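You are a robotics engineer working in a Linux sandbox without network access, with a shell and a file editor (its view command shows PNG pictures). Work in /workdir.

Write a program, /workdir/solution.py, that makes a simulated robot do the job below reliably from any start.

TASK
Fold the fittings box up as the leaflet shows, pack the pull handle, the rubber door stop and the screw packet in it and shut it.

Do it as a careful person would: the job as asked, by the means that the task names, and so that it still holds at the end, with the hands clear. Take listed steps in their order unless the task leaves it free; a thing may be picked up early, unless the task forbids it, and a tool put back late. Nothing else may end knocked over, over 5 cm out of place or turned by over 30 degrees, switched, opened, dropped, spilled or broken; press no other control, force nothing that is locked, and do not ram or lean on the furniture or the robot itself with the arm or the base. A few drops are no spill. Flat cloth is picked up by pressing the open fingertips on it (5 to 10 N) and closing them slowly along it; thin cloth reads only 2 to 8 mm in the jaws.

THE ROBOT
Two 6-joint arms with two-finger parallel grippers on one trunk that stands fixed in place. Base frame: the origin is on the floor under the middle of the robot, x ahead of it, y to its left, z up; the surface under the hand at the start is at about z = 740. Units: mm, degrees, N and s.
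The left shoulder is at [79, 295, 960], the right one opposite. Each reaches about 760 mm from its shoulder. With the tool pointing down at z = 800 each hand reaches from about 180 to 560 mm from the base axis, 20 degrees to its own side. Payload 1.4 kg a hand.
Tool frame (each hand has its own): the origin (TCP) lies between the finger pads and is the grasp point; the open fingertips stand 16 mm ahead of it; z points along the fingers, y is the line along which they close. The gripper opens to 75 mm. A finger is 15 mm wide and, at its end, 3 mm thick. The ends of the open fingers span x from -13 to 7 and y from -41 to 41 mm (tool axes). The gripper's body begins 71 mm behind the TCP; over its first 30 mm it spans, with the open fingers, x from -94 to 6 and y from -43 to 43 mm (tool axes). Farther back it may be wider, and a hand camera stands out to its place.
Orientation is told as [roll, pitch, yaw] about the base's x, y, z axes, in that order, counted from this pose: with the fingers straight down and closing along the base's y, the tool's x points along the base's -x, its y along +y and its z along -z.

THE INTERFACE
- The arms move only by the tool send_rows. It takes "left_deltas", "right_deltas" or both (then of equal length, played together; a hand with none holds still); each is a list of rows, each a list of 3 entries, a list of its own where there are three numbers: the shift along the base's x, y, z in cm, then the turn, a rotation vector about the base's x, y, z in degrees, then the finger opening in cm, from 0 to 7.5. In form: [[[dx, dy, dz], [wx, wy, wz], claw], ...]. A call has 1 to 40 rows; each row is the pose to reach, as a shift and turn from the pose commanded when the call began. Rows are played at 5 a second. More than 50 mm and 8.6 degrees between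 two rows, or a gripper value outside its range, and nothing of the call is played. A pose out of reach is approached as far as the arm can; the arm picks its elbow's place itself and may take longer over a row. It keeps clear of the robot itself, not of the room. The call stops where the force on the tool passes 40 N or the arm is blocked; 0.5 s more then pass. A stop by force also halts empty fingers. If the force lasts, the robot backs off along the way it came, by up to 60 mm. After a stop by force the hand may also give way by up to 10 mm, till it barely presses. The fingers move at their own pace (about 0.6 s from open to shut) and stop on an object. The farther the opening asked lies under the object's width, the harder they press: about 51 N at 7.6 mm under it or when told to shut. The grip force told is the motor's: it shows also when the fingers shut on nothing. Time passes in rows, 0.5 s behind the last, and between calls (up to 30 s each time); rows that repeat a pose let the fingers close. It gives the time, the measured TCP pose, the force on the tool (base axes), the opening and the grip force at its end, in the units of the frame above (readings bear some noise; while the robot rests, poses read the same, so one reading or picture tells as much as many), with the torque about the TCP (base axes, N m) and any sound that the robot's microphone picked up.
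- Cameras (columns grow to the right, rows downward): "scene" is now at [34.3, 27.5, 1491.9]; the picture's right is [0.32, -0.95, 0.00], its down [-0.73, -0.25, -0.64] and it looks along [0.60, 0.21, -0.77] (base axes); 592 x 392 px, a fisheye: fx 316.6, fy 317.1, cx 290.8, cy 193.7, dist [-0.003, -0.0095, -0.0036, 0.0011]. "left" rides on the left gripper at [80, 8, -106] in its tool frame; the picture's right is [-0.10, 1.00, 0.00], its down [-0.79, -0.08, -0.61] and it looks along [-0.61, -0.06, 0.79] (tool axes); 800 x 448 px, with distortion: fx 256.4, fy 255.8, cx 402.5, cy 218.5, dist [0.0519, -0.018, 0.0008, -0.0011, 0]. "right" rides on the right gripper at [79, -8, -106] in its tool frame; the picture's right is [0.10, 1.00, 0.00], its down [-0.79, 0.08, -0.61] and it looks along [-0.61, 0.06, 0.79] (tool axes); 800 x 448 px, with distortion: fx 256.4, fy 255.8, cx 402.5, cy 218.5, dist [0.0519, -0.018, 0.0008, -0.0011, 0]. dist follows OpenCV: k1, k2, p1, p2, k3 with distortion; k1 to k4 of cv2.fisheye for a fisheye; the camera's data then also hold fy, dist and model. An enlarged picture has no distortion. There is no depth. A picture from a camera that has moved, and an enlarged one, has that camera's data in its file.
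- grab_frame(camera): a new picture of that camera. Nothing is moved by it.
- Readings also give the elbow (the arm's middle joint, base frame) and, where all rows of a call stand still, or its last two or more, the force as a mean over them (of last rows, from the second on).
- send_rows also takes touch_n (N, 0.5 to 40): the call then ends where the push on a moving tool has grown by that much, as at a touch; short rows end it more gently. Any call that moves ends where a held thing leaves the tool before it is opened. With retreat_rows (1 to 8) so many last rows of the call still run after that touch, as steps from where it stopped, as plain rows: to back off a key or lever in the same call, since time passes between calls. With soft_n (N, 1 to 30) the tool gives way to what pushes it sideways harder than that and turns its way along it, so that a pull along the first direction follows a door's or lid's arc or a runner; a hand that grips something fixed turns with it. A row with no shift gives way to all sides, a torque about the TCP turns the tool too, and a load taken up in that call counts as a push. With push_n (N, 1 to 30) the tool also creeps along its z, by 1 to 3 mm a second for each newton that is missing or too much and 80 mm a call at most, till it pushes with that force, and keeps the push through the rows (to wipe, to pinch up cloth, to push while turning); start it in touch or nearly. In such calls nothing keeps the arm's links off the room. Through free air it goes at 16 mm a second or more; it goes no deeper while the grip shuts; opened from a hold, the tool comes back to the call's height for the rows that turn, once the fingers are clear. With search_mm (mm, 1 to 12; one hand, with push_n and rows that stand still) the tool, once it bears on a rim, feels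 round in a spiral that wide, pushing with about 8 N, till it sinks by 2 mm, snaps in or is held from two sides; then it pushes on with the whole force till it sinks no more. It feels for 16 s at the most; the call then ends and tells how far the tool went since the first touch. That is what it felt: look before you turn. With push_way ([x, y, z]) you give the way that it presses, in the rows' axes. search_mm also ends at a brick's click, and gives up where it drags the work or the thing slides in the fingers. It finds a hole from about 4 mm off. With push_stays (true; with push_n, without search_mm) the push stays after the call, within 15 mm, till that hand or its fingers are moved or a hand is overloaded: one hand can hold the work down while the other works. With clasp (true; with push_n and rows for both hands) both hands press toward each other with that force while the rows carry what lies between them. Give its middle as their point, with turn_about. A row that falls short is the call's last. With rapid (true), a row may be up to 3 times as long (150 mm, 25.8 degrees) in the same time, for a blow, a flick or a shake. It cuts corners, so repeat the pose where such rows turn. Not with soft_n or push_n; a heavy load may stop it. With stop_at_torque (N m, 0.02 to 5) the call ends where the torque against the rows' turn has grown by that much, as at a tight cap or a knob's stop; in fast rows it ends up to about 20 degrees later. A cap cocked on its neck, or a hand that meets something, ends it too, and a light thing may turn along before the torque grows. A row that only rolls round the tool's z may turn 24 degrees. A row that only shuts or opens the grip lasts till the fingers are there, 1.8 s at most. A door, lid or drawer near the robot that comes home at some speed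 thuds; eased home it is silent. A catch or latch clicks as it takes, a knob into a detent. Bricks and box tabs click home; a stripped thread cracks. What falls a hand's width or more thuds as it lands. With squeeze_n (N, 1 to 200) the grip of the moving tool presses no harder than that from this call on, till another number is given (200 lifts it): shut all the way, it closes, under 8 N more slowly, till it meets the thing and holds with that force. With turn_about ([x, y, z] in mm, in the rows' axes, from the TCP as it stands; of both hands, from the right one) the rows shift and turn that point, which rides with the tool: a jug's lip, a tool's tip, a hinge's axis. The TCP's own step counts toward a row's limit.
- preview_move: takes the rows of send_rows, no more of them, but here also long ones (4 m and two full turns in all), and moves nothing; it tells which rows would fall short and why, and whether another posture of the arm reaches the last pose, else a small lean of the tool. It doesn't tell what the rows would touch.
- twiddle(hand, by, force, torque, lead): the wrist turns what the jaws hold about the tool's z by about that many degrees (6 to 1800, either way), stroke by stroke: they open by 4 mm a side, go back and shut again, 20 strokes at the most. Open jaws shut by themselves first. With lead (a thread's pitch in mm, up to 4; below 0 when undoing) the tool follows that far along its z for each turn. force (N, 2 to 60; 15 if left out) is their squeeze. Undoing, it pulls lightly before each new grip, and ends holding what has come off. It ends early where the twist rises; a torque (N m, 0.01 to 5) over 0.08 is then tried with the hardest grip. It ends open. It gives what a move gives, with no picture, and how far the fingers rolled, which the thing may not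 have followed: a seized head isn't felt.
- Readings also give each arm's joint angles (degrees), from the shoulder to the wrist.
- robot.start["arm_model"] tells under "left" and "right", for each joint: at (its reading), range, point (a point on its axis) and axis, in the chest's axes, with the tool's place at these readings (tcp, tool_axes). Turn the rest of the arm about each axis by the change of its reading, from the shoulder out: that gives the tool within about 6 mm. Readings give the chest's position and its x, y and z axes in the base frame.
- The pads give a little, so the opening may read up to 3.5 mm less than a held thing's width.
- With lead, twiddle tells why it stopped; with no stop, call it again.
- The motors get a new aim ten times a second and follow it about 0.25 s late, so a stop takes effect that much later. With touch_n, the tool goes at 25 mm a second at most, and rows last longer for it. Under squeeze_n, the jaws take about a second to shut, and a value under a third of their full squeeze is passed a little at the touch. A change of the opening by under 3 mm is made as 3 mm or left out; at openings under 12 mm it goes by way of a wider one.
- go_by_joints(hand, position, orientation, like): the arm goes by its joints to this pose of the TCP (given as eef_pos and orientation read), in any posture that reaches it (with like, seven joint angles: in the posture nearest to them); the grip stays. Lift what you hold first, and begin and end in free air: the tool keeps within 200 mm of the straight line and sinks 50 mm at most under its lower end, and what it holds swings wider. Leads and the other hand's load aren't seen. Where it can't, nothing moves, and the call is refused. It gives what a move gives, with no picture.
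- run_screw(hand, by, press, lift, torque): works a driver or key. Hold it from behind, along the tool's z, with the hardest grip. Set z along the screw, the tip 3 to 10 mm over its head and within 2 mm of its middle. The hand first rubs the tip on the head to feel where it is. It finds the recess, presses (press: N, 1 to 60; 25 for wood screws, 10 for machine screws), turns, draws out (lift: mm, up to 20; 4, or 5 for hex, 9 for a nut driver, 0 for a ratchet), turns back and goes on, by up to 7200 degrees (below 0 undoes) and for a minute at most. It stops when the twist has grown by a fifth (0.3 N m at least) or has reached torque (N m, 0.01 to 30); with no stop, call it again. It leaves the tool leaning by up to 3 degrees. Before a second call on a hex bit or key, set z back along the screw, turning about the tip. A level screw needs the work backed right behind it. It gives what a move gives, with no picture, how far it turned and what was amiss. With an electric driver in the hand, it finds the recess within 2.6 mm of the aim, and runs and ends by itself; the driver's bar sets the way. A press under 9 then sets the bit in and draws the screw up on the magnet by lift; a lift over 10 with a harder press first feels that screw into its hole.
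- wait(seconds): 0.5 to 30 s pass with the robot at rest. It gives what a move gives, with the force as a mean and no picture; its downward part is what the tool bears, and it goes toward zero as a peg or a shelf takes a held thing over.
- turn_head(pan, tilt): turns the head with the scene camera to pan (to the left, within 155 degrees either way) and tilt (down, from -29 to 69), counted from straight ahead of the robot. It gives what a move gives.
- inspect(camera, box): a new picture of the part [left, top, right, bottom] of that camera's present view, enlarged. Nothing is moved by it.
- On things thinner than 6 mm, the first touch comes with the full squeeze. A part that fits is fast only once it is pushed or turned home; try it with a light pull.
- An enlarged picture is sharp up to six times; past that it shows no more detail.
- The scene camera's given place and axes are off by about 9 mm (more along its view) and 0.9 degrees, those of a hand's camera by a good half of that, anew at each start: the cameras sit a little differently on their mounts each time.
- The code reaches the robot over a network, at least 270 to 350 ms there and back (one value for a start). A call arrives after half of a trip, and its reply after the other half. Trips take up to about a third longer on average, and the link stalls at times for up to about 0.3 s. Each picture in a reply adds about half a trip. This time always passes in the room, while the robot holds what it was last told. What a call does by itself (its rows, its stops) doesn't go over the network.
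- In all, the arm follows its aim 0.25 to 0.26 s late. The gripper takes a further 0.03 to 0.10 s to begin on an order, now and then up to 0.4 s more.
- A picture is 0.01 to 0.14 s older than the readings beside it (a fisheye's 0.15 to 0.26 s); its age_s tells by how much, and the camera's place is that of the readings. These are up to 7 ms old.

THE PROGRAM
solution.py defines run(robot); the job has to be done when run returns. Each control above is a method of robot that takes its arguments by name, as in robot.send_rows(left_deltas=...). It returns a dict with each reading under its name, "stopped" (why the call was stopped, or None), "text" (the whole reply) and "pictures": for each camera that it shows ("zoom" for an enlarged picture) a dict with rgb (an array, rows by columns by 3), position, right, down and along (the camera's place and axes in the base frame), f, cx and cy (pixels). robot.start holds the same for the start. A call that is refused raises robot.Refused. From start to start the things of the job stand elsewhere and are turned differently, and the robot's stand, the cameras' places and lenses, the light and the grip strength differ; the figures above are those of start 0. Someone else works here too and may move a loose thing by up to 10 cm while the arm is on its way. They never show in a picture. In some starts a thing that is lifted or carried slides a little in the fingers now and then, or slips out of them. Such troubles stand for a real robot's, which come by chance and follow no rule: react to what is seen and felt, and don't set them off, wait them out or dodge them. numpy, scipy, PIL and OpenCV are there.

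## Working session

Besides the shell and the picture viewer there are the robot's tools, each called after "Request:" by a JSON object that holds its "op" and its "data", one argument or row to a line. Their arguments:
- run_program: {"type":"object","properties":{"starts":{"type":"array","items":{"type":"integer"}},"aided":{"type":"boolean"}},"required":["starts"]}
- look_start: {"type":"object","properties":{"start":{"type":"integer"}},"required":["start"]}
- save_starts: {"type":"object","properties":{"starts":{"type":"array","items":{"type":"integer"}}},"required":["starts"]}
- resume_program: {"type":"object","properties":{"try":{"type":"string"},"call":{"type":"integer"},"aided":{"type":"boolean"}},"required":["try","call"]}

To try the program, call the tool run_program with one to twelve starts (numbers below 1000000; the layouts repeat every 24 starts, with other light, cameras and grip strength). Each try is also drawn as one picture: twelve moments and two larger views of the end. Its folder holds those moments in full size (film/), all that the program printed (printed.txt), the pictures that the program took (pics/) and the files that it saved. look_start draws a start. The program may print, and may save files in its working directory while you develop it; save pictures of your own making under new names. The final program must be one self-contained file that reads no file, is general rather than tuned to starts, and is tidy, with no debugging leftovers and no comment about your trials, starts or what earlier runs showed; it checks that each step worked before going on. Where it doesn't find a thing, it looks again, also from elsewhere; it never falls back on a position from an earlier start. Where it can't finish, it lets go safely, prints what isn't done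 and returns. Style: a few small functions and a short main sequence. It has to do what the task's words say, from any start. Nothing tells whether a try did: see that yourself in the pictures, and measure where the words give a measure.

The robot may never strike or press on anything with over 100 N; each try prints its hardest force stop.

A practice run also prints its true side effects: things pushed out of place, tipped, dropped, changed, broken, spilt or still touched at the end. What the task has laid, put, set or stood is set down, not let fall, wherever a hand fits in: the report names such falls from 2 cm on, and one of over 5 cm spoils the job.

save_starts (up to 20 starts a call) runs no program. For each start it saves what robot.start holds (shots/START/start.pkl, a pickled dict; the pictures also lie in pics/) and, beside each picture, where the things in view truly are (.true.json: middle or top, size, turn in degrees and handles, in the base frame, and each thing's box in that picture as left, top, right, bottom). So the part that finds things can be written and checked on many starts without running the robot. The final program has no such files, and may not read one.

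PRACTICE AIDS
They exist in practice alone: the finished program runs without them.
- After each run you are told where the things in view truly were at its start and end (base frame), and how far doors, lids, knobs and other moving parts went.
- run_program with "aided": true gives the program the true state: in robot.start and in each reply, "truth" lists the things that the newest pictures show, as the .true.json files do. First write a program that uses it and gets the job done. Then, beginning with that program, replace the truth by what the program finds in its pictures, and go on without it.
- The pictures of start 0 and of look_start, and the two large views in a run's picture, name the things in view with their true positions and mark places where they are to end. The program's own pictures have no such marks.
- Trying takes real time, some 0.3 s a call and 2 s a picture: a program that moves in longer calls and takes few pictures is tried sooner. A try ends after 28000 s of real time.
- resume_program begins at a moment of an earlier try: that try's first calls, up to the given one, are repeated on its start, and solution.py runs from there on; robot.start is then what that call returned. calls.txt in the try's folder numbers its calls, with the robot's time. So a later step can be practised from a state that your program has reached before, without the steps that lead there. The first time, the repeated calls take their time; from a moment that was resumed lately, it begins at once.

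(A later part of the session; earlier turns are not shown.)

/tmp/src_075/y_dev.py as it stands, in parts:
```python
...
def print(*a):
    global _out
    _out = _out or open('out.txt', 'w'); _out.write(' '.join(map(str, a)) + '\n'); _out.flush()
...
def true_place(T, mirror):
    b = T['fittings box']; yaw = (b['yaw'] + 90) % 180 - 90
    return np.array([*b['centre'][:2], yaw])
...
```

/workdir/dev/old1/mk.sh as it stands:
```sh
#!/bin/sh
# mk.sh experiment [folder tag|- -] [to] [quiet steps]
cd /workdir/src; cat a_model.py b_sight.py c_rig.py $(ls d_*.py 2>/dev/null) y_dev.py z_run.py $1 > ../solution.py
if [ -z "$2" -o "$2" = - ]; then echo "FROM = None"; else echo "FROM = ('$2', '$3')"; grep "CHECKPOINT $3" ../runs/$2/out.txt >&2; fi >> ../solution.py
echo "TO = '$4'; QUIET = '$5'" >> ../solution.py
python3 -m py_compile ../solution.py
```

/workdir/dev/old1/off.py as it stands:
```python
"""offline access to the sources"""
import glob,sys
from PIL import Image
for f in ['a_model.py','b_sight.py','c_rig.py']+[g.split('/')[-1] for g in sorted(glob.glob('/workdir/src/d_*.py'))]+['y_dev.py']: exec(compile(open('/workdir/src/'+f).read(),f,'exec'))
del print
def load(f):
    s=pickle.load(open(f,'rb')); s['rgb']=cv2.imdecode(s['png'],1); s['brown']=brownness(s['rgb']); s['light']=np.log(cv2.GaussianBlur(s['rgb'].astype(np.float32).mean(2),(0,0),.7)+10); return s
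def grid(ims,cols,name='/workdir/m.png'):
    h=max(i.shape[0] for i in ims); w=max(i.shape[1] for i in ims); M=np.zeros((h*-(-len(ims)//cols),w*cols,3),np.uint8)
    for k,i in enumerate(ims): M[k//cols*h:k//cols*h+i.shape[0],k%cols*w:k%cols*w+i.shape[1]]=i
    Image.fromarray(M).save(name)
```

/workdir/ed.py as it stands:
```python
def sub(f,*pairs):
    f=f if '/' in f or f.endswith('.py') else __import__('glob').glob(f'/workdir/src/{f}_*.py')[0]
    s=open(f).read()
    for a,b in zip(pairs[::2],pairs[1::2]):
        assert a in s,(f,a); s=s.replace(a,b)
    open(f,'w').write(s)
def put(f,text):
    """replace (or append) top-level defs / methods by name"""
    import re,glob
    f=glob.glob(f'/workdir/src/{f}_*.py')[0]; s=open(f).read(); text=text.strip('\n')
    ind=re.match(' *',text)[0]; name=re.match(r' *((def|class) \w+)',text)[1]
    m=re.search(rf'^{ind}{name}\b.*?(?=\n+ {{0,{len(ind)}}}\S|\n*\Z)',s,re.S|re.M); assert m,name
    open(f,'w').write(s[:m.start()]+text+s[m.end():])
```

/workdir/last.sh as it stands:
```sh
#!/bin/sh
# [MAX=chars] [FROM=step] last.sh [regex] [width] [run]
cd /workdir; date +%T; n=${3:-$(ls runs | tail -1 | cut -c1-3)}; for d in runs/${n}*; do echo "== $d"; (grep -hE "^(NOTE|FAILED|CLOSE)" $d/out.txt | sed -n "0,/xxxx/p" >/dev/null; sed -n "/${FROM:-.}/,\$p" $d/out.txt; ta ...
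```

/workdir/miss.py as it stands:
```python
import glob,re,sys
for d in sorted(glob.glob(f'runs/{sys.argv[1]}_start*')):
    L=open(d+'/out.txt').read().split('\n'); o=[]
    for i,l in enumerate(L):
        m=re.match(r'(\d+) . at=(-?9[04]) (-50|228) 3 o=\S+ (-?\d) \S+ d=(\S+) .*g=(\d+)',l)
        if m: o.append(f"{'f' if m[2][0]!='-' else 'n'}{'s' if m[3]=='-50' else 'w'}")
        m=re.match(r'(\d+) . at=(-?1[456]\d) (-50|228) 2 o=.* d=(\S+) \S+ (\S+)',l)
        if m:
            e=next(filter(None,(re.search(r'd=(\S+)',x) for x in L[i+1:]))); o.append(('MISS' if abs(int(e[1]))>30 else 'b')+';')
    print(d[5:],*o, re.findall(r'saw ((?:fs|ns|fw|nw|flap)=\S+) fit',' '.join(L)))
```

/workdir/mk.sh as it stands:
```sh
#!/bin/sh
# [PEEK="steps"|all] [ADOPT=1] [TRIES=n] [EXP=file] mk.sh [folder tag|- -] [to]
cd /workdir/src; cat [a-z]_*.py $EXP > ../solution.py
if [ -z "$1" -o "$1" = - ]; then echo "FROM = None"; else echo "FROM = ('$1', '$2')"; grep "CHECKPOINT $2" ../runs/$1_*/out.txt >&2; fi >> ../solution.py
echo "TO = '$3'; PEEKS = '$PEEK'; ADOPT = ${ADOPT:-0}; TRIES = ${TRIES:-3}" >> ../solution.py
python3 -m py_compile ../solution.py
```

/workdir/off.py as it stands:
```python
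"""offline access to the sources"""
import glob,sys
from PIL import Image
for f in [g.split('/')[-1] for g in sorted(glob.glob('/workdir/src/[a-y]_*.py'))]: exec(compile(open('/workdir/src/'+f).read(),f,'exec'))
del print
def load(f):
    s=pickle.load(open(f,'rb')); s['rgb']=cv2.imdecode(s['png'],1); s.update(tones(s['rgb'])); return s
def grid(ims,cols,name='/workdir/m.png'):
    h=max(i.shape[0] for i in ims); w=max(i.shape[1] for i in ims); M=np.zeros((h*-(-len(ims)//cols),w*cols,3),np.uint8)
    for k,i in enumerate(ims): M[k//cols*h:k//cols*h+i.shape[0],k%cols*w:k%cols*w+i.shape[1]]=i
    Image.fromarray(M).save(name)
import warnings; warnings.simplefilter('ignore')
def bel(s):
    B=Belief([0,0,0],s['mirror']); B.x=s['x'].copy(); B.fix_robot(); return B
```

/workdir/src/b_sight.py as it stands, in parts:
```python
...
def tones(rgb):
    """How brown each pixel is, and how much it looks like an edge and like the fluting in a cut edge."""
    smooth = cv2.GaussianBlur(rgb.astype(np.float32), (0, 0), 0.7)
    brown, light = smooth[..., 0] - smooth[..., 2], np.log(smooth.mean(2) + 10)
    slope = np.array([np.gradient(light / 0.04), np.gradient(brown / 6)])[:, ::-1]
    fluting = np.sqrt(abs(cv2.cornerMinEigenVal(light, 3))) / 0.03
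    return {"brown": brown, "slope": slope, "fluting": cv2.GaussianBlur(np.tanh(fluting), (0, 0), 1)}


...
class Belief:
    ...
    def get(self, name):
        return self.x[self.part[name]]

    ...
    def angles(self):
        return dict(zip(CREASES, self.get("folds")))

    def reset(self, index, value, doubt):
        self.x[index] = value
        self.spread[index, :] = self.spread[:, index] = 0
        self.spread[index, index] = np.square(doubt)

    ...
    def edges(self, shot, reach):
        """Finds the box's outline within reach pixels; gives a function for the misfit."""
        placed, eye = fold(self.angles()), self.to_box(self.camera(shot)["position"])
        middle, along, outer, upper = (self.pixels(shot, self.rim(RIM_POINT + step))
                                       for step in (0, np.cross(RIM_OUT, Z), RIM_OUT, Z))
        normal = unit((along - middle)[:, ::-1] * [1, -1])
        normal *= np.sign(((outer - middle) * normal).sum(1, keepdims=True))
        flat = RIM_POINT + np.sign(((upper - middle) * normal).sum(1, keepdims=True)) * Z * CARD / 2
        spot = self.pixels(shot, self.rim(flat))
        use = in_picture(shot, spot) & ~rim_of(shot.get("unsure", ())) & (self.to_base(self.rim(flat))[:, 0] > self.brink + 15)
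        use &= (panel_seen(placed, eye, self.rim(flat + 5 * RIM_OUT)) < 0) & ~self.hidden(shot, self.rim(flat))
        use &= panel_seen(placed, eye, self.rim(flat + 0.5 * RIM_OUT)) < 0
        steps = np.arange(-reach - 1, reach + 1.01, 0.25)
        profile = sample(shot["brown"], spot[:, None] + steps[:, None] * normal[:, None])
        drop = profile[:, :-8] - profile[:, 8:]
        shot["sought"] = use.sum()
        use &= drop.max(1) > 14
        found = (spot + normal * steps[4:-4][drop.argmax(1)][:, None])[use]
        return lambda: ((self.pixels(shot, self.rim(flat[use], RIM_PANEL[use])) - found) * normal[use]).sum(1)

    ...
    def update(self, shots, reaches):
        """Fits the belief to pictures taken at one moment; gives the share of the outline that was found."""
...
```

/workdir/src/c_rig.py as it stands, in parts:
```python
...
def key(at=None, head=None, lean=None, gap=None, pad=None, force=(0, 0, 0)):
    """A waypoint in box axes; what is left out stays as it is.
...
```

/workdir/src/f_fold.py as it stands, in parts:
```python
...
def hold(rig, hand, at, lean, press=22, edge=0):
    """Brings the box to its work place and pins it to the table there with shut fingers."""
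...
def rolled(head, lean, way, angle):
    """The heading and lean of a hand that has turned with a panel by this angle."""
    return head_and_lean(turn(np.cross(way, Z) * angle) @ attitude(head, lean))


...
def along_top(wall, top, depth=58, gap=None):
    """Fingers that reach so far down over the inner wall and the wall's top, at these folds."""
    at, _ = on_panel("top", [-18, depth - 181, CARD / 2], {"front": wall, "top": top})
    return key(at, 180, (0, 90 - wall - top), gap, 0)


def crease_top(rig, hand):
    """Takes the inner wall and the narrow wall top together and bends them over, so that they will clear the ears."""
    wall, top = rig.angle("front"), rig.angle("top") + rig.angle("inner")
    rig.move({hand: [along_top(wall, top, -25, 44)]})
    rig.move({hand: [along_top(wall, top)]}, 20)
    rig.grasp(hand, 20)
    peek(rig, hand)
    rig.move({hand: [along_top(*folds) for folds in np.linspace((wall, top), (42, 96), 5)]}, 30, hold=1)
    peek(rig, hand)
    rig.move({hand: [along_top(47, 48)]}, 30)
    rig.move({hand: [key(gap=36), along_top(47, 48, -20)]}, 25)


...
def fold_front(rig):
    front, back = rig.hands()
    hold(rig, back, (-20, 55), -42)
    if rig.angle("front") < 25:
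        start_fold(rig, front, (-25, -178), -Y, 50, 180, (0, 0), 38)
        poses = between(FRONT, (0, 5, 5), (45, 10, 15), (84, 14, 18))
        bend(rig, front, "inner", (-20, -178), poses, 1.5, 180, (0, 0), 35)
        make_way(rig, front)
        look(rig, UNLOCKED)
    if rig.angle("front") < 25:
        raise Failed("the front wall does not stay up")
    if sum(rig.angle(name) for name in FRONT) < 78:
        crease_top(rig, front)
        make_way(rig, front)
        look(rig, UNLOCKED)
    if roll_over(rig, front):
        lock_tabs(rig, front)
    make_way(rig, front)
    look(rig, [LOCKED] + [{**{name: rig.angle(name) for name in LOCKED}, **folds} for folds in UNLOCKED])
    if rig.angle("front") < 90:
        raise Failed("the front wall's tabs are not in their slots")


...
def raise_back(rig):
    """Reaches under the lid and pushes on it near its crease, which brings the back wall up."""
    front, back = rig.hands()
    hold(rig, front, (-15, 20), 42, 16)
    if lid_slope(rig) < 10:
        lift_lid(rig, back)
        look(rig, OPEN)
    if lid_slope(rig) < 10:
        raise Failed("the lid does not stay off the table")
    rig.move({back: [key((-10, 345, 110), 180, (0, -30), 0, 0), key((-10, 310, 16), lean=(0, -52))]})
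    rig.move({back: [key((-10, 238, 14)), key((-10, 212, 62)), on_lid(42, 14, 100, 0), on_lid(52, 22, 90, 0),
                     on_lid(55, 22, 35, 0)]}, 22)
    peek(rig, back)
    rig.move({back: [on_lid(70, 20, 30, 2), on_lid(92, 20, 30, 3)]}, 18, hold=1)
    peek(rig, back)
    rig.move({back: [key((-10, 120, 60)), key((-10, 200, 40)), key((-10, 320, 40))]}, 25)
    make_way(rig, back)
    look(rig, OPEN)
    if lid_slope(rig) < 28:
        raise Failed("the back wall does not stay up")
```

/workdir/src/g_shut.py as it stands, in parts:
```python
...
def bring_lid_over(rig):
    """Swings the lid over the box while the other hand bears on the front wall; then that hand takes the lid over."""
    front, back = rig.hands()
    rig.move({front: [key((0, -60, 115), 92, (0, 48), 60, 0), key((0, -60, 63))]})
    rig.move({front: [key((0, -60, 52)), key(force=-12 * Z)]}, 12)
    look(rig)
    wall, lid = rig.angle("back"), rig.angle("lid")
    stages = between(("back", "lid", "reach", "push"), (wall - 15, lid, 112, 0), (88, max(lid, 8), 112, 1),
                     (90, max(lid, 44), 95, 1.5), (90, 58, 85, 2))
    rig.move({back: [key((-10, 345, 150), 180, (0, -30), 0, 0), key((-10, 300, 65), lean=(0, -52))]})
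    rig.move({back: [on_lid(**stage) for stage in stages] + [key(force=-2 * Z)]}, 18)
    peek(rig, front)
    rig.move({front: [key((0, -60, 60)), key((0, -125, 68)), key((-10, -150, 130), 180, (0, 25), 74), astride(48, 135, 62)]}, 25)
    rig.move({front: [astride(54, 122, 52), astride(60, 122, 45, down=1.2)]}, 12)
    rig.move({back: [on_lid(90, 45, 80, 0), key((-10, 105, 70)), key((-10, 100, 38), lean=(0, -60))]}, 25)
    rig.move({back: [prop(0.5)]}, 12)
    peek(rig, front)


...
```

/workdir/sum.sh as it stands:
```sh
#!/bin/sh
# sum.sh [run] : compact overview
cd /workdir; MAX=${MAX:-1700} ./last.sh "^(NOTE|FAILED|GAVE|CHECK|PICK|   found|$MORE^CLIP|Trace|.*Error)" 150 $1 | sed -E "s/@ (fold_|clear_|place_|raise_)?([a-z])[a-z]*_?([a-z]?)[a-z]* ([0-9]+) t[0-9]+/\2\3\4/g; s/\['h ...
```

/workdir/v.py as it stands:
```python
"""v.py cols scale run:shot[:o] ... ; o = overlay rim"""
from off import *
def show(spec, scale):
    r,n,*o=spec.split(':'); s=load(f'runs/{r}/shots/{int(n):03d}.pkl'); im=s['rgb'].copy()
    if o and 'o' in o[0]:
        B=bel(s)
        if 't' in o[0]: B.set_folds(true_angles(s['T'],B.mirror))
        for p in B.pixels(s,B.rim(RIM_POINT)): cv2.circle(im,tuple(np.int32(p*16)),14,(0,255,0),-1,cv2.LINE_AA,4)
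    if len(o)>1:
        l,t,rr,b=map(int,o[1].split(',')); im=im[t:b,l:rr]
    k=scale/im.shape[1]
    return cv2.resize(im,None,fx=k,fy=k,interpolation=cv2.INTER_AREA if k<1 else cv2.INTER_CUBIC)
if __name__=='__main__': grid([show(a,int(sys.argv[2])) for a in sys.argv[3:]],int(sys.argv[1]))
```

```bash
cd /workdir; grep -o "fit 0\.[0-9]*" runs/078_start13/out.txt | cut -c6- | tr '\n' ' '; for d in runs/07[578]_start*; do echo -n "${d#runs/}:"; grep -o "fit 0\.[0-9]*" $d/out.txt | cut -c6- | sort | head -3 | tr '\n' ' '; done; python3 v.py 2 700 078_start13:236:o:0,100,900,700 078_start13:264:o:0,100,900,700
```

```text
.99 .99 .99 .99 .99 .93 .96 .76 .78 .94 .91 .90 .93 .95 .95 .88 .86 .90 .94 .91 .86 .74 .65 .69 .69 .67 .76 .69 .58 .74 .63 .57 .78 .72 .77 .77 .71 .62 075_start0:.78 .79 .81 075_start1:.86 .89 .90 075_start11:.76 .81 .82 075_start2:.83 .85 .88 075_start20:.79 .82 .82 075_start3:.84 .85 .88 075_start5:.77 .79 .79 075_start9:.78 .81 .85 077_start2:.84 .88 .89 077_start21:.82 .83 .84 077_start4:.90 .91 .92 077_start6:.64 .65 .72 078_start12:.78 .79 .79 078_start13:.57 .58 .62 078_start14:.74 .77 .83 078_start7:.84 .85 .87 078_start8:.76 .77 .79 
```

View /workdir/m.png

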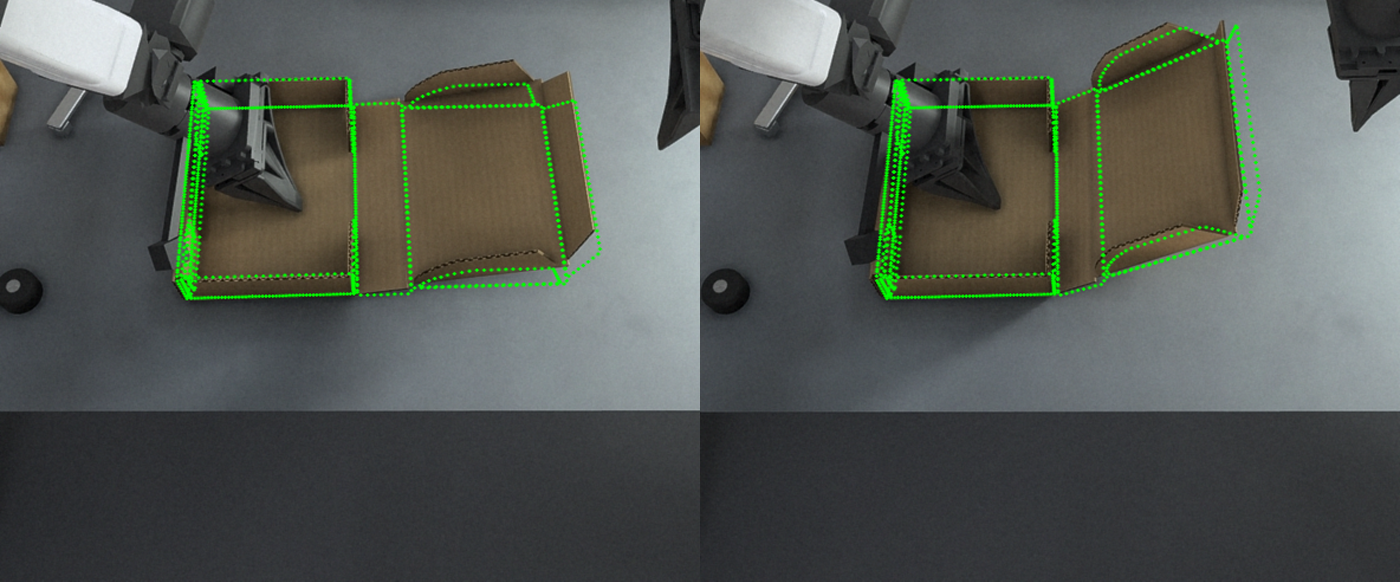

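```bash
cd /workdir; nproc; sed -i 's/use &= drop.max(1) > 14/use \&= drop.max(1) > shot["faint"]/' src/b_sight.py; python3 - <<'E'
from ed import *
sub('b','''    return {"brown": brown, "slope": slope, "fluting": cv2.GaussianBlur(np.tanh(fluting), (0, 0), 1)}''','''    return {"brown": brown, "slope": slope, "fluting": cv2.GaussianBlur(np.tanh(fluting), (0, 0), 1), "faint": 14}''')
E
cat > fit2.py <<'E'
from off import *
from multiprocessing import Pool
import builtins
def one(d):
    f=open(d+'/looks.pkl','rb'); L=[]
    try:
        while 1: L.append(pickle.load(f))
    except EOFError: pass
    res=[]; c=[]
    for n,ch in L[-14::2]+L[-8:-7]:
        s=load(f'{d}/shots/{n:03d}.pkl'); 
        if 'fittings box' not in s['T']: continue
        s['unsure']=[k for x in ch for k in x[0]]; b=s['brown']; c.append((np.percentile(b,97)-np.median(b), 1.48*np.median(abs(b[:,2:]-b[:,:-2])))); r=[]
        tp=true_place(s['T'],1)
        for th in (14,10,7):
            s['faint']=th; B=bel(s); B.brink=185
            if B.angles()['back']>8: s['unsure']+=['back']
            B.reset(B.part['place'],B.get('place'),(15,15,4)); x=B.x.copy(); a=B.update([s],(24,12,6,3)); x1=B.x.copy()
            B.x=x; B.reset(B.part['place'],B.get('place'),(15,15,4)); a2=B.update([s],(7,4,3))
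            if a>a2: B.x=x1
            B.reset(B.part['place'],B.get('place')+(35,35,0),(15,15,4)); r+=[max(a,a2),B.update([s],(7,4,3))]
        res.append(r)
    res=np.array(res); return d[5:],np.round(np.median(c,0),1).tolist(),res[:,::2].min(0).round(2).tolist(),res[:,1::2].max(0).round(2).tolist()
if __name__=='__main__':
    for r in Pool(4).map(one,sorted(glob.glob('runs/07[578]_start*'))): builtins.print(*r)
E
OMP_NUM_THREADS=1 timeout 560 python3 fit2.py | sed -E 's/(\.[0-9])[0-9]{5,}/\1/g'
```

```text
2
075_start0 [74.4, 1.0] [0.93, 0.95, 0.96] [0.01, 0.01, 0.16]
075_start1 [75.9, 0.6] [0.38, 0.47, 0.58] [0.13, 0.14, 0.17]
075_start11 [76.4, 0.6] [0.9, 0.95, 0.95] [0.06, 0.17, 0.22]
075_start2 [81.6, 0.8] [0.91, 0.93, 0.94] [0.19, 0.24, 0.29]
075_start20 [71.3, 0.5] [0.92, 0.99, 0.99] [0.06, 0.13, 0.23]
075_start3 [65.0, 0.6] [0.86, 0.91, 0.94] [0.07, 0.07, 0.09]
075_start5 [81.5, 0.6] [0.5, 0.57, 0.6] [0.13, 0.15, 0.26]
075_start9 [72.9, 0.6] [0.98, 1.0, 1.0] [0.03, 0.06, 0.09]
077_start2 [66.6, 0.8] [0.95, 0.96, 0.97] [0.06, 0.06, 0.08]
077_start21 [66.3, 0.6] [0.92, 0.96, 0.99] [0.04, 0.06, 0.06]
077_start4 [61.2, 0.5] [0.98, 1.0, 1.0] [0.04, 0.05, 0.05]
077_start6 [68.0, 0.6] [0.65, 0.95, 0.96] [0.13, 0.27, 0.16]
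078_start12 [70.5, 0.8] [0.96, 0.99, 0.99] [0.03, 0.05, 0.15]
078_start13 [46.0, 1.0] [0.57, 0.98, 0.99] [0.07, 0.09, 0.09]
078_start14 [64.1, 1.0] [0.85, 0.95, 0.98] [0.13, 0.15, 0.15]
078_start7 [76.1, 0.6] [0.87, 0.9, 0.94] [0.14, 0.14, 0.24]
078_start8 [70.0, 0.8] [0.79, 0.95, 0.96] [0.14, 0.14, 0.22]
```

```bash
cd /workdir; python3 - <<'E'
from ed import *
sub('b',', "faint": 14}','}','drop.max(1) > shot["faint"]','drop.max(1) > 8')
sub('f','poses, 1.5, 180, (0, 0), 35)','poses, 1.5, 180, (10, 0), 35)',
'''    return key(at, 180, (0, 90 - wall - top), gap, 0)''','''    return key(at, *rolled(180, (10, 0), Y, 90 - wall - top), gap, 0)''',
'along_top(wall, top, -25, 44)','along_top(wall, top, -20, 44)',
'hold(rig, front, (-15, 20), 42, 16)','hold(rig, front, (-15, 30), 36, 16)',
'key((-10, 345, 110), 180, (0, -30), 0, 0), key((-10, 310, 16), lean=(0, -52))','key((-70, 345, 110), 180, (0, -25), 0, 0), key((-75, 305, 16), lean=(0, -52))',
'key((-10, 200, 40)), key((-10, 320, 40))]','key((-10, 200, 40)), key((-40, 310, 50), lean=(0, -20))]')
sub('g','key((-10, 345, 150), 180, (0, -30), 0, 0), key((-10, 300, 65), lean=(0, -52))','key((-60, 345, 150), 180, (0, -25), 0, 0), key((-65, 300, 65), lean=(0, -52))',
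'key((0, -125, 68)), key((-10, -150, 130), 180, (0, 25), 74)','key((-30, -105, 70), lean=(0, 40)), key((-30, -145, 130), 180, (0, 20), 74)')
E
./mk.sh - -; python3 dry2.py 078_start13 0 12; python3 dry2.py 077_start6 0 8; cat cal.py | cut -c1-200 | head -30
```

```text
('withdraw', 802) 18 18 [446.0, 386.0, 926.0] [0.0, -205.0, 115.0, 180.0, 0.0, 0.0]
('swing_ear', 1297) 34 7 [454.0, 364.0, 928.0] [99.0, -139.0, 97.0, 270.0, 0.0, 23.0]
('swing_ear', 1298) 30 7 [486.0, 360.0, 816.0] [108.0, -117.0, 11.0, 270.0, -13.0, 36.0]
('swing_ear', 1300) 39 7 [439.0, 367.0, 822.0] [93.0, -127.0, 26.0, 270.0, 5.0, 36.0]
('pinch_ear', 1307) 30 7 [465.0, 363.0, 889.0] [78.0, -127.0, 78.0, 270.0, 3.0, 32.0]
('bend', 1245) 12 11 [454.0, 366.0, 955.0] [-20.0, -188.0, 37.0, 177.0, 11.0, 35.0]
('bend', 1246) 22 11 [453.0, 355.0, 921.0] [-19.0, -179.0, 2.0, 177.0, 11.0, 35.0]
('crease_top', 1357) 0 11 [455.0, 382.0, 978.0] [-18.0, -163.0, 90.0, 176.0, 11.0, 39.0]
('crease_top', 1358) 4 11 [455.0, 375.0, 971.0] [-18.0, -157.0, 83.0, 176.0, 11.0, 39.0]
('bring_lid_over', 1521) 18 11 [445.0, 371.0, 987.0] [-29.0, -123.0, 142.0, 110.0, 0.0, 38.0]
('bring_lid_over', 1522) 34 12 [403.0, 332.0, 953.0] [0.0, -60.0, 52.0, 92.0, 0.0, 48.0]
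('bring_lid_over', 1530) 28 11 [448.0, 351.0, 942.0] [-30.0, -115.0, 85.0, 114.0, 0.0, 35.0]
['CLOSE 193 18']
('lift_lid', 1452) 22 11 [443.0, 360.0, 945.0] [-30.0, 315.0, 57.0, 184.0, 11.0, -40.0]
('raise_back', 1481) 18 12 [386.0, 384.0, 939.0] [-75.0, 305.0, 16.0, 180.0, 0.0, -52.0]
('raise_back', 1482) 16 12 [402.0, 359.0, 941.0] [-54.0, 283.0, 15.0, 180.0, 0.0, -52.0]
('bring_lid_over', 1527) 16 12 [395.0, 378.0, 989.0] [-65.0, 300.0, 65.0, 180.0, 0.0, -52.0]
('bring_lid_over', 1528) 17 12 [398.0, 369.0, 989.0] [-59.0, 292.0, 65.0, 180.0, 0.0, -52.0]
['CLOSE 212 12']
"""cal.py run : redo the calibration offline and draw it"""
from off import *
r=sys.argv[1]; S=[load(f) for f in sorted(glob.glob(f'runs/{r}/shots/*.pkl')) if int(f[-7:-4])<=25]
ov=S[0]; sc,pl,m=max((*Belief((0,0,0),m).search_box(ov,range(-90,90,5)),m) for m in (1,-1))
rig=Rig.__new__(Rig); B=rig.belief=Belief(pl,m,Belief((0,0,0),1).search_brink(ov)); rig.shoot=lambda *a:S[1]; fit_box(rig)
print(sc,B.brink,B.get('place'),SHARE); H=[s for s in S if s['name']!='scene']; looks=list(zip(H[::2],H[1::2]))
for sh in zip(*looks): B.learn_mount(sh)
def draw(s):
    im=s['rgb'].copy(); P=B.rim(RIM_POINT)
    for p,x in zip(B.pixels(s,P),B.to_base(P)[:,0]): cv2.circle(im,tuple(np.int32(p*16)),22,(0,255,0) if x>B.brink+15 else (255,0,0),-1,cv2.LINE_AA,4)
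    return cv2.resize(im,(400,224),interpolation=cv2.INTER_AREA)
ims=[]
for k,sh in enumerate(looks[::-1]): print(round(B.update(list(sh),(40,24,12,6,3) if k<2 else (16,8,4,3)),2),[s['sought'] for s in sh]); ims+=[draw(s) for s in sh]
grid([draw(ov)]+[ims[int(k)] for k in sys.argv[2:]],3)
```

```bash
cd /workdir; grep -h CLOSE runs/078_start{13,7}/out.txt | tr '\n' ';'; grep CHECK runs/078_start13/out.txt | tr '\n' ';'; grep -c "(-15, 30), 36" src/f_fold.py; ADOPT=0 PEEK="fold_front shut" TRIES=3 ./mk.sh - -
```

```text
CLOSE 338 16;CLOSE 335 17;CHECKPOINT calibrate 25 t=51;CHECKPOINT clear_table 47 t=97;CHECKPOINT fold_sides 81 t=218;CHECKPOINT fold_back_ears 105 t=288;CHECKPOINT fold_front_ears 129 t=355;CHECKPOINT fold_front 181 t=465;CHECKPOINT fold_wings 210 t=555;CHECKPOINT fold_flap 225 t=596;CHECKPOINT raise_back 265 t=721;CHECKPOINT pack 322 t=878;CHECKPOINT shut 354 t=962;1
```

Request:
{"op": "run_program", "data": {
  "starts": [15,16,17,22,23],
  "aided": true
}}

```text
start 15: the program ran to its end; ended at 926 s after 346 calls; force stops 0; side effects: none; picture: runs/079_start15/film.png
truly, at the start (base frame, mm): fittings box middle [371.0, 9.0, 741.0], turned 145.0 degrees; pull handle middle [428.0, 298.0, 750.0], turned -171.0 degrees; fittings box inside top [370.0, 7.0, 743.0], turned 145.0 degrees; rubber door stop middle [400.0, 429.0, 750.0], turned 180.0 degrees; screw packet middle [481.0, -260.0, 750.0], turned -76.0 degrees; fittings box right front ear middle [325.0, 165.0, 741.0], turned to -0.0 degrees (shut 90.0, open 0.0); fittings box right back ear middle [210.0, -3.0, 741.0], turned to 0.0 degrees (shut 90.0, open 0.0); fittings box back wall middle [313.0, -75.0, 741.0], turned to -0.0 degrees (shut 90.0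, open 0.0); fittings box right side middle [267.0, 80.0, 741.0], turned to 0.0 degrees (shut 90.0, open 0.0); fittings box right lid wing middle [162.0, -91.0, 741.0], turned to 0.0 degrees (shut 90.0, open 0.0); fittings box lid middle [259.0, -154.0, 741.0], turned to -0.0 degrees (shut 90.0, open 0.0); fittings box inner wall middle [459.0, 138.0, 741.0], turned to -0.0 degrees (shut 90.0, open 0.0); fittings box wall top middle [444.0, 115.0, 741.0], turned to -0.0 degrees (shut 90.0, open 0.0); fittings box front wall middle [428.0, 92.0, 741.0], turned to -0.0 degrees (shut 90.0, open 0.0); fittings box left back ear middle [417.0, -146.0, 741.0], turned to 0.0 degrees (shut 90.0, open 0.0); fittings box lid flap middle [207.0, -229.0, 741.0], turned to 0.0 degrees (shut 90.0, open 0.0)
truly, at the end (base frame, mm): fittings box middle [395.0, 79.0, 741.0], turned 178.0 degrees; fittings box inside top [395.0, 77.0, 743.0], turned 178.0 degrees; electric cross screwdriver middle [484.0, 570.0, 899.0], turned -90.0 degrees; screw block middle [370.0, 590.0, 750.0], turned -90.0 degrees; tool block middle [485.0, 570.0, 775.0], turned -90.0 degrees; fittings box right front ear middle [325.0, 155.0, 766.0], turned to 89.6 degrees (shut 90.0, open 0.0); fittings box wall top middle [398.0, 153.0, 791.0], turned to 83.6 degrees (shut 90.0, open 0.0); fittings box front wall middle [398.0, 156.0, 766.0], turned to 89.4 degrees (shut 90.0, open 0.0); fittings box inner wall middle [397.0, 149.0, 767.0], turned to 95.5 degrees (shut 90.0, open 0.0); fittings box lid flap middle [397.0, 144.0, 764.0], turned to 84.7 degrees (shut 90.0, open 0.0); fittings box right side middle [293.0, 83.0, 766.0], turned to 89.7 degrees (shut 90.0, open 0.0)
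truly, parts that move: fittings box right front ear turns from 90 (shut) to 0 (open) degrees: -0 at the start, -9.1 to 142.3 on the way, 89.6 at the end; fittings box right back ear turns from 90 (shut) to 0 (open) degrees: 0 at the start, -9.1 to 167.7 on the way, 89.9 at the end; fittings box back wall turns from 90 (shut) to 0 (open) degrees: -0 at the start, -0.1 to 90.6 on the way, 87.6 at the end; fittings box right side turns from 90 (shut) to 0 (open) degrees: 0 at the start, 0 to 139.6 on the way, 89.7 at the end; fittings box right lid wing turns from 90 (shut) to 0 (open) degrees: 0 at the start, 0 to 170.3 on the way, 89.7 at the end; fittings box lid turns from 90 (shut) to 0 (open) degrees: -0 at the start, -0.3 to 95 on the way, 95 at the end; fittings box inner wall turns from 90 (shut) to 0 (open) degrees: -0 at the start, -0.1 to 108.5 on the way, 95.5 at the end; fittings box wall top turns from 90 (shut) to 0 (open) degrees: -0 at the start, -0 to 97.6 on the way, 83.6 at the end

start 16: the program ran to its end; ended at 703 s after 257 calls; force stops 0; side effects: none; picture: runs/079_start16/film.png
truly, at the start (base frame, mm): fittings box middle [404.0, 161.0, 741.0], turned 176.0 degrees; pull handle middle [454.0, 377.0, 750.0], turned 19.0 degrees; fittings box inside top [404.0, 159.0, 743.0], turned 176.0 degrees; rubber door stop middle [410.0, 481.0, 750.0], turned 89.0 degrees; screw packet middle [599.0, -309.0, 750.0], turned -8.0 degrees; fittings box right lid wing middle [275.0, -31.0, 741.0], turned to 0.0 degrees (shut 90.0, open 0.0); fittings box right back ear middle [272.0, 69.0, 741.0], turned to 0.0 degrees (shut 90.0, open 0.0); fittings box inner wall middle [415.0, 317.0, 741.0], turned to -0.0 degrees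 (shut 90.0, open 0.0); fittings box right front ear middle [285.0, 271.0, 741.0], turned to -0.0 degrees (shut 90.0, open 0.0); fittings box wall top middle [413.0, 290.0, 741.0], turned to -0.0 degrees (shut 90.0, open 0.0); fittings box front wall middle [411.0, 262.0, 741.0], turned to -0.0 degrees (shut 90.0, open 0.0); fittings box lid middle [391.0, -36.0, 741.0], turned to 0.0 degrees (shut 90.0, open 0.0); fittings box back wall middle [397.0, 60.0, 741.0], turned to -0.0 degrees (shut 90.0, open 0.0); fittings box lid flap middle [385.0, -127.0, 741.0], turned to 0.0 degrees (shut 90.0, open 0.0); fittings box right side middle [278.0, 169.0, 741.0], turned to 0.0 degrees (shut 90.0, open 0.0); electric cross screwdriver middle [484.0, 570.0, 899.0], turned -90.0 degrees
truly, at the end (base frame, mm): fittings box middle [401.0, 93.0, 742.0], turned 177.0 degrees; pull handle middle [454.0, 377.0, 750.0], turned 19.0 degrees; fittings box inside top [401.0, 91.0, 743.0], turned 177.0 degrees; rubber door stop middle [410.0, 481.0, 750.0], turned 89.0 degrees; screw packet middle [599.0, -309.0, 750.0], turned -8.0 degrees; electric cross screwdriver middle [484.0, 570.0, 899.0], turned -90.0 degrees; hanger screw middle [370.0, 553.0, 762.0], turned 0.0 degrees; screw block middle [370.0, 590.0, 750.0], turned -90.0 degrees; electric cross screwdriver shaft middle [485.0, 570.0, 795.0], turned to -0.0 degrees (shut 0.0, open 360.0); tool block middle [485.0, 570.0, 775.0], turned -90.0 degrees; fittings box right front ear middle [333.0, 171.0, 767.0], turned to 89.6 degrees (shut 90.0, open 0.0); fittings box wall top middle [405.0, 167.0, 791.0], turned to 75.2 degrees (shut 90.0, open 0.0); fittings box lid flap middle [385.0, -195.0, 742.0], turned to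 0.1 degrees (shut 90.0, open 0.0); fittings box front wall middle [406.0, 170.0, 766.0], turned to 89.6 degrees (shut 90.0, open 0.0); fittings box inner wall middle [405.0, 163.0, 768.0], turned to 103.7 degrees (shut 90.0, open 0.0); fittings box right side middle [299.0, 99.0, 766.0], turned to 88.5 degrees (shut 90.0, open 0.0)
truly, parts that move: fittings box right lid wing turns from 90 (shut) to 0 (open) degrees: 0 at the start, 0 to 172 on the way, 74.2 at the end; fittings box right back ear turns from 90 (shut) to 0 (open) degrees: 0 at the start, -12.4 to 167.9 on the way, 93.1 at the end; fittings box inner wall turns from 90 (shut) to 0 (open) degrees: -0 at the start, -0 to 110.7 on the way, 103.7 at the end; fittings box right front ear turns from 90 (shut) to 0 (open) degrees: -0 at the start, -12.4 to 138.5 on the way, 89.6 at the end; fittings box wall top turns from 90 (shut) to 0 (open) degrees: -0 at the start, -0.3 to 83.5 on the way, 75.2 at the end; fittings box front wall turns from 90 (shut) to 0 (open) degrees: -0 at the start, -0.1 to 90.5 on the way, 89.6 at the end; fittings box lid turns from 90 (shut) to 0 (open) degrees: 0 at the start, -0.1 to 0.1 on the way, 0 at the end; fittings box back wall turns from 90 (shut) to 0 (open) degrees: -0 at the start, -0.1 to 2.2 on the way, -0 at the end

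start 17: the program ran to its end; ended at 971 s after 369 calls; force stops 1, the hardest at 40 N; side effects: none; picture: runs/079_start17/film.png
truly, at the start (base frame, mm): fittings box middle [441.0, -1.0, 741.0], turned 2.0 degrees; pull handle middle [502.0, 387.0, 750.0], turned -7.0 degrees; fittings box inside top [441.0, 1.0, 743.0], turned 2.0 degrees; rubber door stop middle [602.0, 300.0, 750.0], turned -16.0 degrees; fittings box left front ear middle [320.0, -109.0, 741.0], turned to -0.0 degrees (shut 90.0, open 0.0); fittings box left side middle [315.0, -6.0, 741.0], turned to 0.0 degrees (shut 90.0, open 0.0); fittings box front wall middle [445.0, -102.0, 741.0], turned to -0.0 degrees (shut 90.0, open 0.0); fittings box wall top middle [447.0, -130.0, 741.0], turned to -0.0 degrees (shut 90.0, open 0.0); fittings box inner wall middle [448.0, -157.0, 741.0], turned to -0.0 degrees (shut 90.0, open 0.0); fittings box left lid wing middle [317.0, 194.0, 741.0], turned to 0.0 degrees (shut 90.0, open 0.0); fittings box left back ear middle [311.0, 94.0, 741.0], turned to 0.0 degrees (shut 90.0, open 0.0); fittings box lid middle [433.0, 196.0, 741.0], turned to 0.0 degrees (shut 90.0, open 0.0); fittings box back wall middle [437.0, 100.0, 741.0], turned to -0.0 degrees (shut 90.0, open 0.0); fittings box lid flap middle [429.0, 288.0, 741.0], turned to 0.0 degrees (shut 90.0, open 0.0); fittings box right front ear middle [571.0, -98.0, 741.0], turned to -0.0 degrees (shut 90.0, open 0.0); fittings box right side middle [567.0, 4.0, 741.0], turned to 0.0 degrees (shut 90.0, open 0.0)
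truly, at the end (base frame, mm): fittings box middle [392.0, -100.0, 741.0], turned 0.0 degrees; rubber door stop middle [367.0, -103.0, 753.0], turned -16.0 degrees; screw block middle [470.0, 590.0, 750.0], turned -90.0 degrees; electric cross screwdriver middle [584.0, 570.0, 899.0], turned -90.0 degrees; fittings box wall top middle [392.0, -173.0, 791.0], turned to 82.8 degrees (shut 90.0, open 0.0); tool block middle [585.0, 570.0, 775.0], turned -90.0 degrees; fittings box front wall middle [392.0, -177.0, 766.0], turned to 89.5 degrees (shut 90.0, open 0.0); fittings box inner wall middle [392.0, -170.0, 767.0], turned to 96.3 degrees (shut 90.0, open 0.0); fittings box lid flap middle [392.0, -165.0, 765.0], turned to 85.2 degrees (shut 90.0, open 0.0)
truly, parts that move: fittings box left front ear turns from 90 (shut) to 0 (open) degrees: -0 at the start, -8.6 to 139.9 on the way, 89.6 at the end; fittings box left side turns from 90 (shut) to 0 (open) degrees: 0 at the start, 0 to 139.4 on the way, 89.6 at the end; fittings box front wall turns from 90 (shut) to 0 (open) degrees: -0 at the start, -0.1 to 91.6 on the way, 89.5 at the end; fittings box wall top turns from 90 (shut) to 0 (open) degrees: -0 at the start, -0.1 to 93.7 on the way, 82.8 at the end; fittings box inner wall turns from 90 (shut) to 0 (open) degrees: -0 at the start, -0 to 109.7 on the way, 96.3 at the end; fittings box left lid wing turns from 90 (shut) to 0 (open) degrees: 0 at the start, 0 to 170.1 on the way, 89.1 at the end; fittings box left back ear turns from 90 (shut) to 0 (open) degrees: 0 at the start, -8.6 to 163.1 on the way, 89.6 at the end; fittings box lid turns from 90 (shut) to 0 (open) degrees: 0 at the start, -0.1 to 94.5 on the way, 94.5 at the end

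start 22: the program ran to its end; ended at 863 s after 325 calls; force stops 0; side effects: none; picture: runs/079_start22/film.png
truly, at the start (base frame, mm): fittings box middle [349.0, -89.0, 741.0], turned 0.0 degrees; pull handle middle [471.0, 269.0, 750.0], turned -55.0 degrees; fittings box inside top [349.0, -87.0, 743.0], turned 0.0 degrees; rubber door stop middle [320.0, 283.0, 750.0], turned 121.0 degrees; screw packet middle [300.0, -382.0, 750.0], turned 68.0 degrees; fittings box front wall middle [350.0, -190.0, 741.0], turned to -0.0 degrees (shut 90.0, open 0.0); fittings box left side middle [223.0, -90.0, 741.0], turned to 0.0 degrees (shut 90.0, open 0.0); fittings box left lid wing middle [232.0, 111.0, 741.0], turned to 0.0 degrees (shut 90.0, open 0.0); fittings box wall top middle [350.0, -218.0, 741.0], turned to -0.0 degrees (shut 90.0, open 0.0); fittings box left front ear middle [224.0, -192.0, 741.0], turned to -0.0 degrees (shut 90.0, open 0.0); fittings box left back ear middle [223.0, 11.0, 741.0], turned to 0.0 degrees (shut 90.0, open 0.0); fittings box lid middle [348.0, 108.0, 741.0], turned to 0.0 degrees (shut 90.0, open 0.0); fittings box back wall middle [349.0, 12.0, 741.0], turned to -0.0 degrees (shut 90.0, open 0.0); fittings box inner wall middle [350.0, -246.0, 741.0], turned to -0.0 degrees (shut 90.0, open 0.0); fittings box right side middle [475.0, -88.0, 741.0], turned to 0.0 degrees (shut 90.0, open 0.0); fittings box lid flap middle [347.0, 200.0, 741.0], turned to 0.0 degrees (shut 90.0, open 0.0)
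truly, at the end (base frame, mm): fittings box middle [401.0, -98.0, 741.0], turned -2.0 degrees; rubber door stop middle [343.0, -106.0, 753.0], turned 118.0 degrees; electric cross screwdriver middle [434.0, 470.0, 899.0], turned -90.0 degrees; way bar (green end pushed in: it drives in; red: o middle [429.0, 470.0, 848.0], slid to 5.0 (shut -5.0, open 5.0); hanger screw middle [320.0, 478.0, 762.0], turned 0.0 degrees; hanger screw middle [320.0, 453.0, 762.0], turned 0.0 degrees; hanger screw middle [320.0, 503.0, 762.0], turned 0.0 degrees; hanger screw middle [320.0, 528.0, 762.0], turned 0.0 degrees; screw block middle [320.0, 490.0, 750.0], turned -90.0 degrees; electric cross screwdriver shaft middle [435.0, 470.0, 795.0], turned to -0.0 degrees (shut 0.0, open 360.0); tool block middle [435.0, 470.0, 775.0], turned -90.0 degrees; fittings box wall top middle [398.0, -171.0, 791.0], turned to 83.2 degrees (shut 90.0, open 0.0); fittings box front wall middle [398.0, -174.0, 766.0], turned to 89.5 degrees (shut 90.0, open 0.0); fittings box inner wall middle [399.0, -167.0, 767.0], turned to 95.9 degrees (shut 90.0, open 0.0); fittings box lid flap middle [399.0, -163.0, 764.0], turned to 84.7 degrees (shut 90.0, open 0.0); fittings box left side middle [300.0, -94.0, 766.0], turned to 89.7 degrees (shut 90.0, open 0.0)
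truly, parts that move: fittings box front wall turns from 90 (shut) to 0 (open) degrees: -0 at the start, -0.1 to 90.5 on the way, 89.5 at the end; fittings box left side turns from 90 (shut) to 0 (open) degrees: 0 at the start, 0 to 140.9 on the way, 89.7 at the end; fittings box left lid wing turns from 90 (shut) to 0 (open) degrees: 0 at the start, 0 to 169.1 on the way, 88.8 at the end; fittings box wall top turns from 90 (shut) to 0 (open) degrees: -0 at the start, -0.4 to 95.1 on the way, 83.2 at the end; fittings box left front ear turns from 90 (shut) to 0 (open) degrees: -0 at the start, -12.7 to 140.6 on the way, 89.6 at the end; fittings box left back ear turns from 90 (shut) to 0 (open) degrees: 0 at the start, -12.6 to 164.7 on the way, 89.6 at the end; fittings box lid turns from 90 (shut) to 0 (open) degrees: 0 at the start, 0 to 95.1 on the way, 95 at the end; fittings box back wall turns from 90 (shut) to 0 (open) degrees: -0 at the start, -0.1 to 90.5 on the way, 87.6 at the end

start 23: the program ran to its end; ended at 994 s after 365 calls; force stops 0; side effects: none; picture: runs/079_start23/film.png
truly, at the start (base frame, mm): fittings box middle [360.0, 29.0, 741.0], turned -26.0 degrees; pull handle middle [337.0, 464.0, 750.0], turned 37.0 degrees; fittings box inside top [360.0, 30.0, 743.0], turned -26.0 degrees; rubber door stop middle [631.0, 340.0, 750.0], turned -157.0 degrees; screw packet middle [528.0, -202.0, 750.0], turned 106.0 degrees; fittings box left lid wing middle [343.0, 259.0, 741.0], turned to 0.0 degrees (shut 90.0, open 0.0); fittings box wall top middle [303.0, -88.0, 741.0], turned to -0.0 degrees (shut 90.0, open 0.0); fittings box front wall middle [315.0, -62.0, 741.0], turned to -0.0 degrees (shut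 90.0, open 0.0); fittings box inner wall middle [291.0, -112.0, 741.0], turned to -0.0 degrees (shut 90.0, open 0.0); fittings box left back ear middle [290.0, 174.0, 741.0], turned to 0.0 degrees (shut 90.0, open 0.0); fittings box left front ear middle [201.0, -8.0, 741.0], turned to -0.0 degrees (shut 90.0, open 0.0); fittings box lid middle [446.0, 206.0, 741.0], turned to 0.0 degrees (shut 90.0, open 0.0); fittings box left side middle [246.0, 84.0, 741.0], turned to 0.0 degrees (shut 90.0, open 0.0); fittings box back wall middle [404.0, 120.0, 741.0], turned to -0.0 degrees (shut 90.0, open 0.0); fittings box right front ear middle [428.0, -119.0, 741.0], turned to -0.0 degrees (shut 90.0, open 0.0); fittings box lid flap middle [486.0, 288.0, 741.0], turned to 0.0 degrees (shut 90.0, open 0.0)
truly, at the end (base frame, mm): fittings box middle [402.0, -99.0, 741.0], turned -2.0 degrees; rubber door stop middle [346.0, -107.0, 753.0], turned -151.0 degrees; electric cross screwdriver middle [484.0, 570.0, 899.0], turned -90.0 degrees; way bar (green end pushed in: it drives in; red: o middle [479.0, 570.0, 848.0], slid to 5.0 (shut -5.0, open 5.0); screw block middle [370.0, 590.0, 750.0], turned -90.0 degrees; electric cross screwdriver shaft middle [485.0, 570.0, 795.0], turned to -0.0 degrees (shut 0.0, open 360.0); tool block middle [485.0, 570.0, 775.0], turned -90.0 degrees; hub cap middle [300.0, 705.0, 745.0], turned 0.0 degrees; fittings box wall top middle [399.0, -172.0, 791.0], turned to 80.0 degrees (shut 90.0, open 0.0); hub cap middle [300.0, 760.0, 745.0], turned 0.0 degrees; fittings box front wall middle [399.0, -175.0, 766.0], turned to 89.5 degrees (shut 90.0, open 0.0); fittings box inner wall middle [399.0, -168.0, 768.0], turned to 99.0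 degrees (shut 90.0, open 0.0); fittings box lid flap middle [399.0, -164.0, 764.0], turned to 84.7 degrees (shut 90.0, open 0.0); fittings box left side middle [300.0, -95.0, 766.0], turned to 89.7 degrees (shut 90.0, open 0.0); fittings box left lid wing middle [305.0, -91.0, 768.0], turned to 90.0 degrees (shut 90.0, open 0.0)
truly, parts that move: fittings box left lid wing turns from 90 (shut) to 0 (open) degrees: 0 at the start, 0 to 172 on the way, 90 at the end; fittings box wall top turns from 90 (shut) to 0 (open) degrees: -0 at the start, -0 to 86.6 on the way, 80 at the end; fittings box front wall turns from 90 (shut) to 0 (open) degrees: -0 at the start, -0.1 to 92.7 on the way, 89.5 at the end; fittings box inner wall turns from 90 (shut) to 0 (open) degrees: -0 at the start, -0.1 to 108.2 on the way, 99 at the end; fittings box left back ear turns from 90 (shut) to 0 (open) degrees: 0 at the start, -6.8 to 164.3 on the way, 89.8 at the end; fittings box left front ear turns from 90 (shut) to 0 (open) degrees: -0 at the start, -6.8 to 139.9 on the way, 89.6 at the end; fittings box lid turns from 90 (shut) to 0 (open) degrees: 0 at the start, -0.1 to 95 on the way, 95 at the end; fittings box left side turns from 90 (shut) to 0 (open) degrees: 0 at the start, 0 to 138.4 on the way, 89.7 at the end
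```

```bash
cd /workdir; ./sum.sh | sed -E 's/CLIP [0-9]+ [a-z]+ \[[^]]*\];/K/g'; python3 miss.py 079
```

```text
02:00:53
== runs/079_start15
c25; found 29 pull [421,306,12] 0.89/0.42 e11 rubb [392,436,0] 0.89/0.51 e11 scre [494,-248,108] 0.88/0.29 e17;37 pull c1 p12 g16; found 46 pull [513,293,3] 0.93/0.41 e12;54 scre c26 p12 g39; found 63 scre [411,-302,0] 0.89/0.29 e17;t64;s99;be123;fe147;190 CLICK;f195;w224;f239;b256;269 pull c0 p12 g16; found 278 pull [389,54,0] 0.83/0.41 e10;287 rubb c0 p12 g35; found 296 rubb [340,107,0] 0.88/0.47 e8;304 scre c13 p12 g39; found 313 pull [391,48,0] 0.84/0.41 e8 scre [399,93,0] 0.90/0.20 e10;p313;s345;
== runs/079_start16
c25; found 29 pull [444,377,21] 0.90/0.61 e10 rubb [399,482,0] 0.78/0.45 e11 scre [599,-306,174] 0.72/0.23 e3;t30;s66;be96;fe120;f176;FAILED 213 the near wing does not stay up ;FAILED 234 the near wing does not stay up ;FAILED 255 the near wing does not stay up ;GAVE UP the near wing does not stay up;
== runs/079_start17
c25; found 29 pull [493,395,177] 0.87/0.49 e12 rubb [598,312,0] 0.88/0.43 e12 scre [693,-254,138] 0.82/0.21 e17;39 ['stopped in row 7 (right hand): the arm was blocked;;40 scre None; found 45 scre [664,-246,138] 0.83/0.18 e17;53 scre c36 p43 g39; found 62 scre [535,-296,0] 0.61/0.19 e14;t63;s99;be123;fe147;191 CLICK;f196;w225;FAILED 249 the flap does not stay up ;f261;b278;291 pull c1 p12 g16; found 300 pull [387,-42,0] 0.91/0.53 e9;K304 ['stopped in row 6 (left hand): the force on the tool passed its limit at 40 N;KK309 rubb c8 p12 g32; found 318 rubb [372,-97,0] 0.91/0.54 e10;327 scre c0 p12 g39; found 336 scre [414,-113,6] 0.74/0.37 e12 t25;p336;s368;
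== runs/079_start22
c25; found 29 pull [466,269,126] 0.84/0.43 e5 rubb [315,282,0] 0.87/0.38 e5 scre [295,-382,66] 0.76/0.35 e5;37 pull c13 p12 g16; found 46 pull [504,279,0] 0.86/0.42 e6;t47;s83;be107;fe131;175 CLICK;f180;w204;f219;b236;249 pull c13 p0 g16; found 258 pull [390,-54,177] 0.91/0.54 e3;266 rubb c0 p12 g35; found 275 rubb [339,-105,0] 0.91/0.44 e4;283 scre c17 p20 g39; found 292 scre [405,-119,0] 0.90/0.23 e2;p292;s324;
== runs/079_start23
c25; found 29 pull [337,462,36] 0.90/0.43 e2 rubb [630,338,0] 0.86/0.42 e2 scre [525,-204,108] 0.86/0.10 e4;37 scre c21 p12 g39; found 46 scre [533,-298,0] 0.79/0.10 e4;t47;s86;be110;fe134;181 CLICK;f186;w210;f230;b247;260 pull c10 p12 g16; found 269 pull [390,-51,0] 0.85/0.42 e4;275 rubb None; found 280 rubb [719,318,0] 0.80/0.48 e3;288 scre c0 p12 g39; found 297 scre [412,-114,0] 0.90/0.09 e3;306 rubb c56 p50 g35; found 315 rubb [388,305,0] 0.91/0.51 e1;323 rubb c0 p12 g35; found 332 rubb [343,-104,0] 0.90/0.45 e3;p332;s364;
079_start15 fs b; ns b; fw b; nw b; ['fs=76', 'ns=72', 'fw=92', 'nw=88', 'flap=52']
079_start16 fs b; ns b; fw fw b; nw b; b; b; b; b; b; b; b; b; ['fs=76', 'ns=74', 'fw=92', 'nw=84', 'nw=66', 'nw=66', 'nw=66', 'nw=66', 'nw=72', 'nw=72', 'nw=72', 'nw=72']
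079_start17 fs b; ns b; fw b; nw b; ['fs=76', 'ns=72', 'fw=94', 'nw=88', 'flap=42(46)', 'flap=42(46)', 'flap=42(46)', 'flap=44']
079_start22 fs fs b; ns b; fw b; nw b; ['fs=76', 'ns=76', 'fw=92', 'nw=88', 'flap=48']
079_start23 fs b; ns b; fw b; nw b; ['fs=72', 'ns=70', 'fw=92', 'nw=88', 'flap=42(47)', 'flap=44']
```

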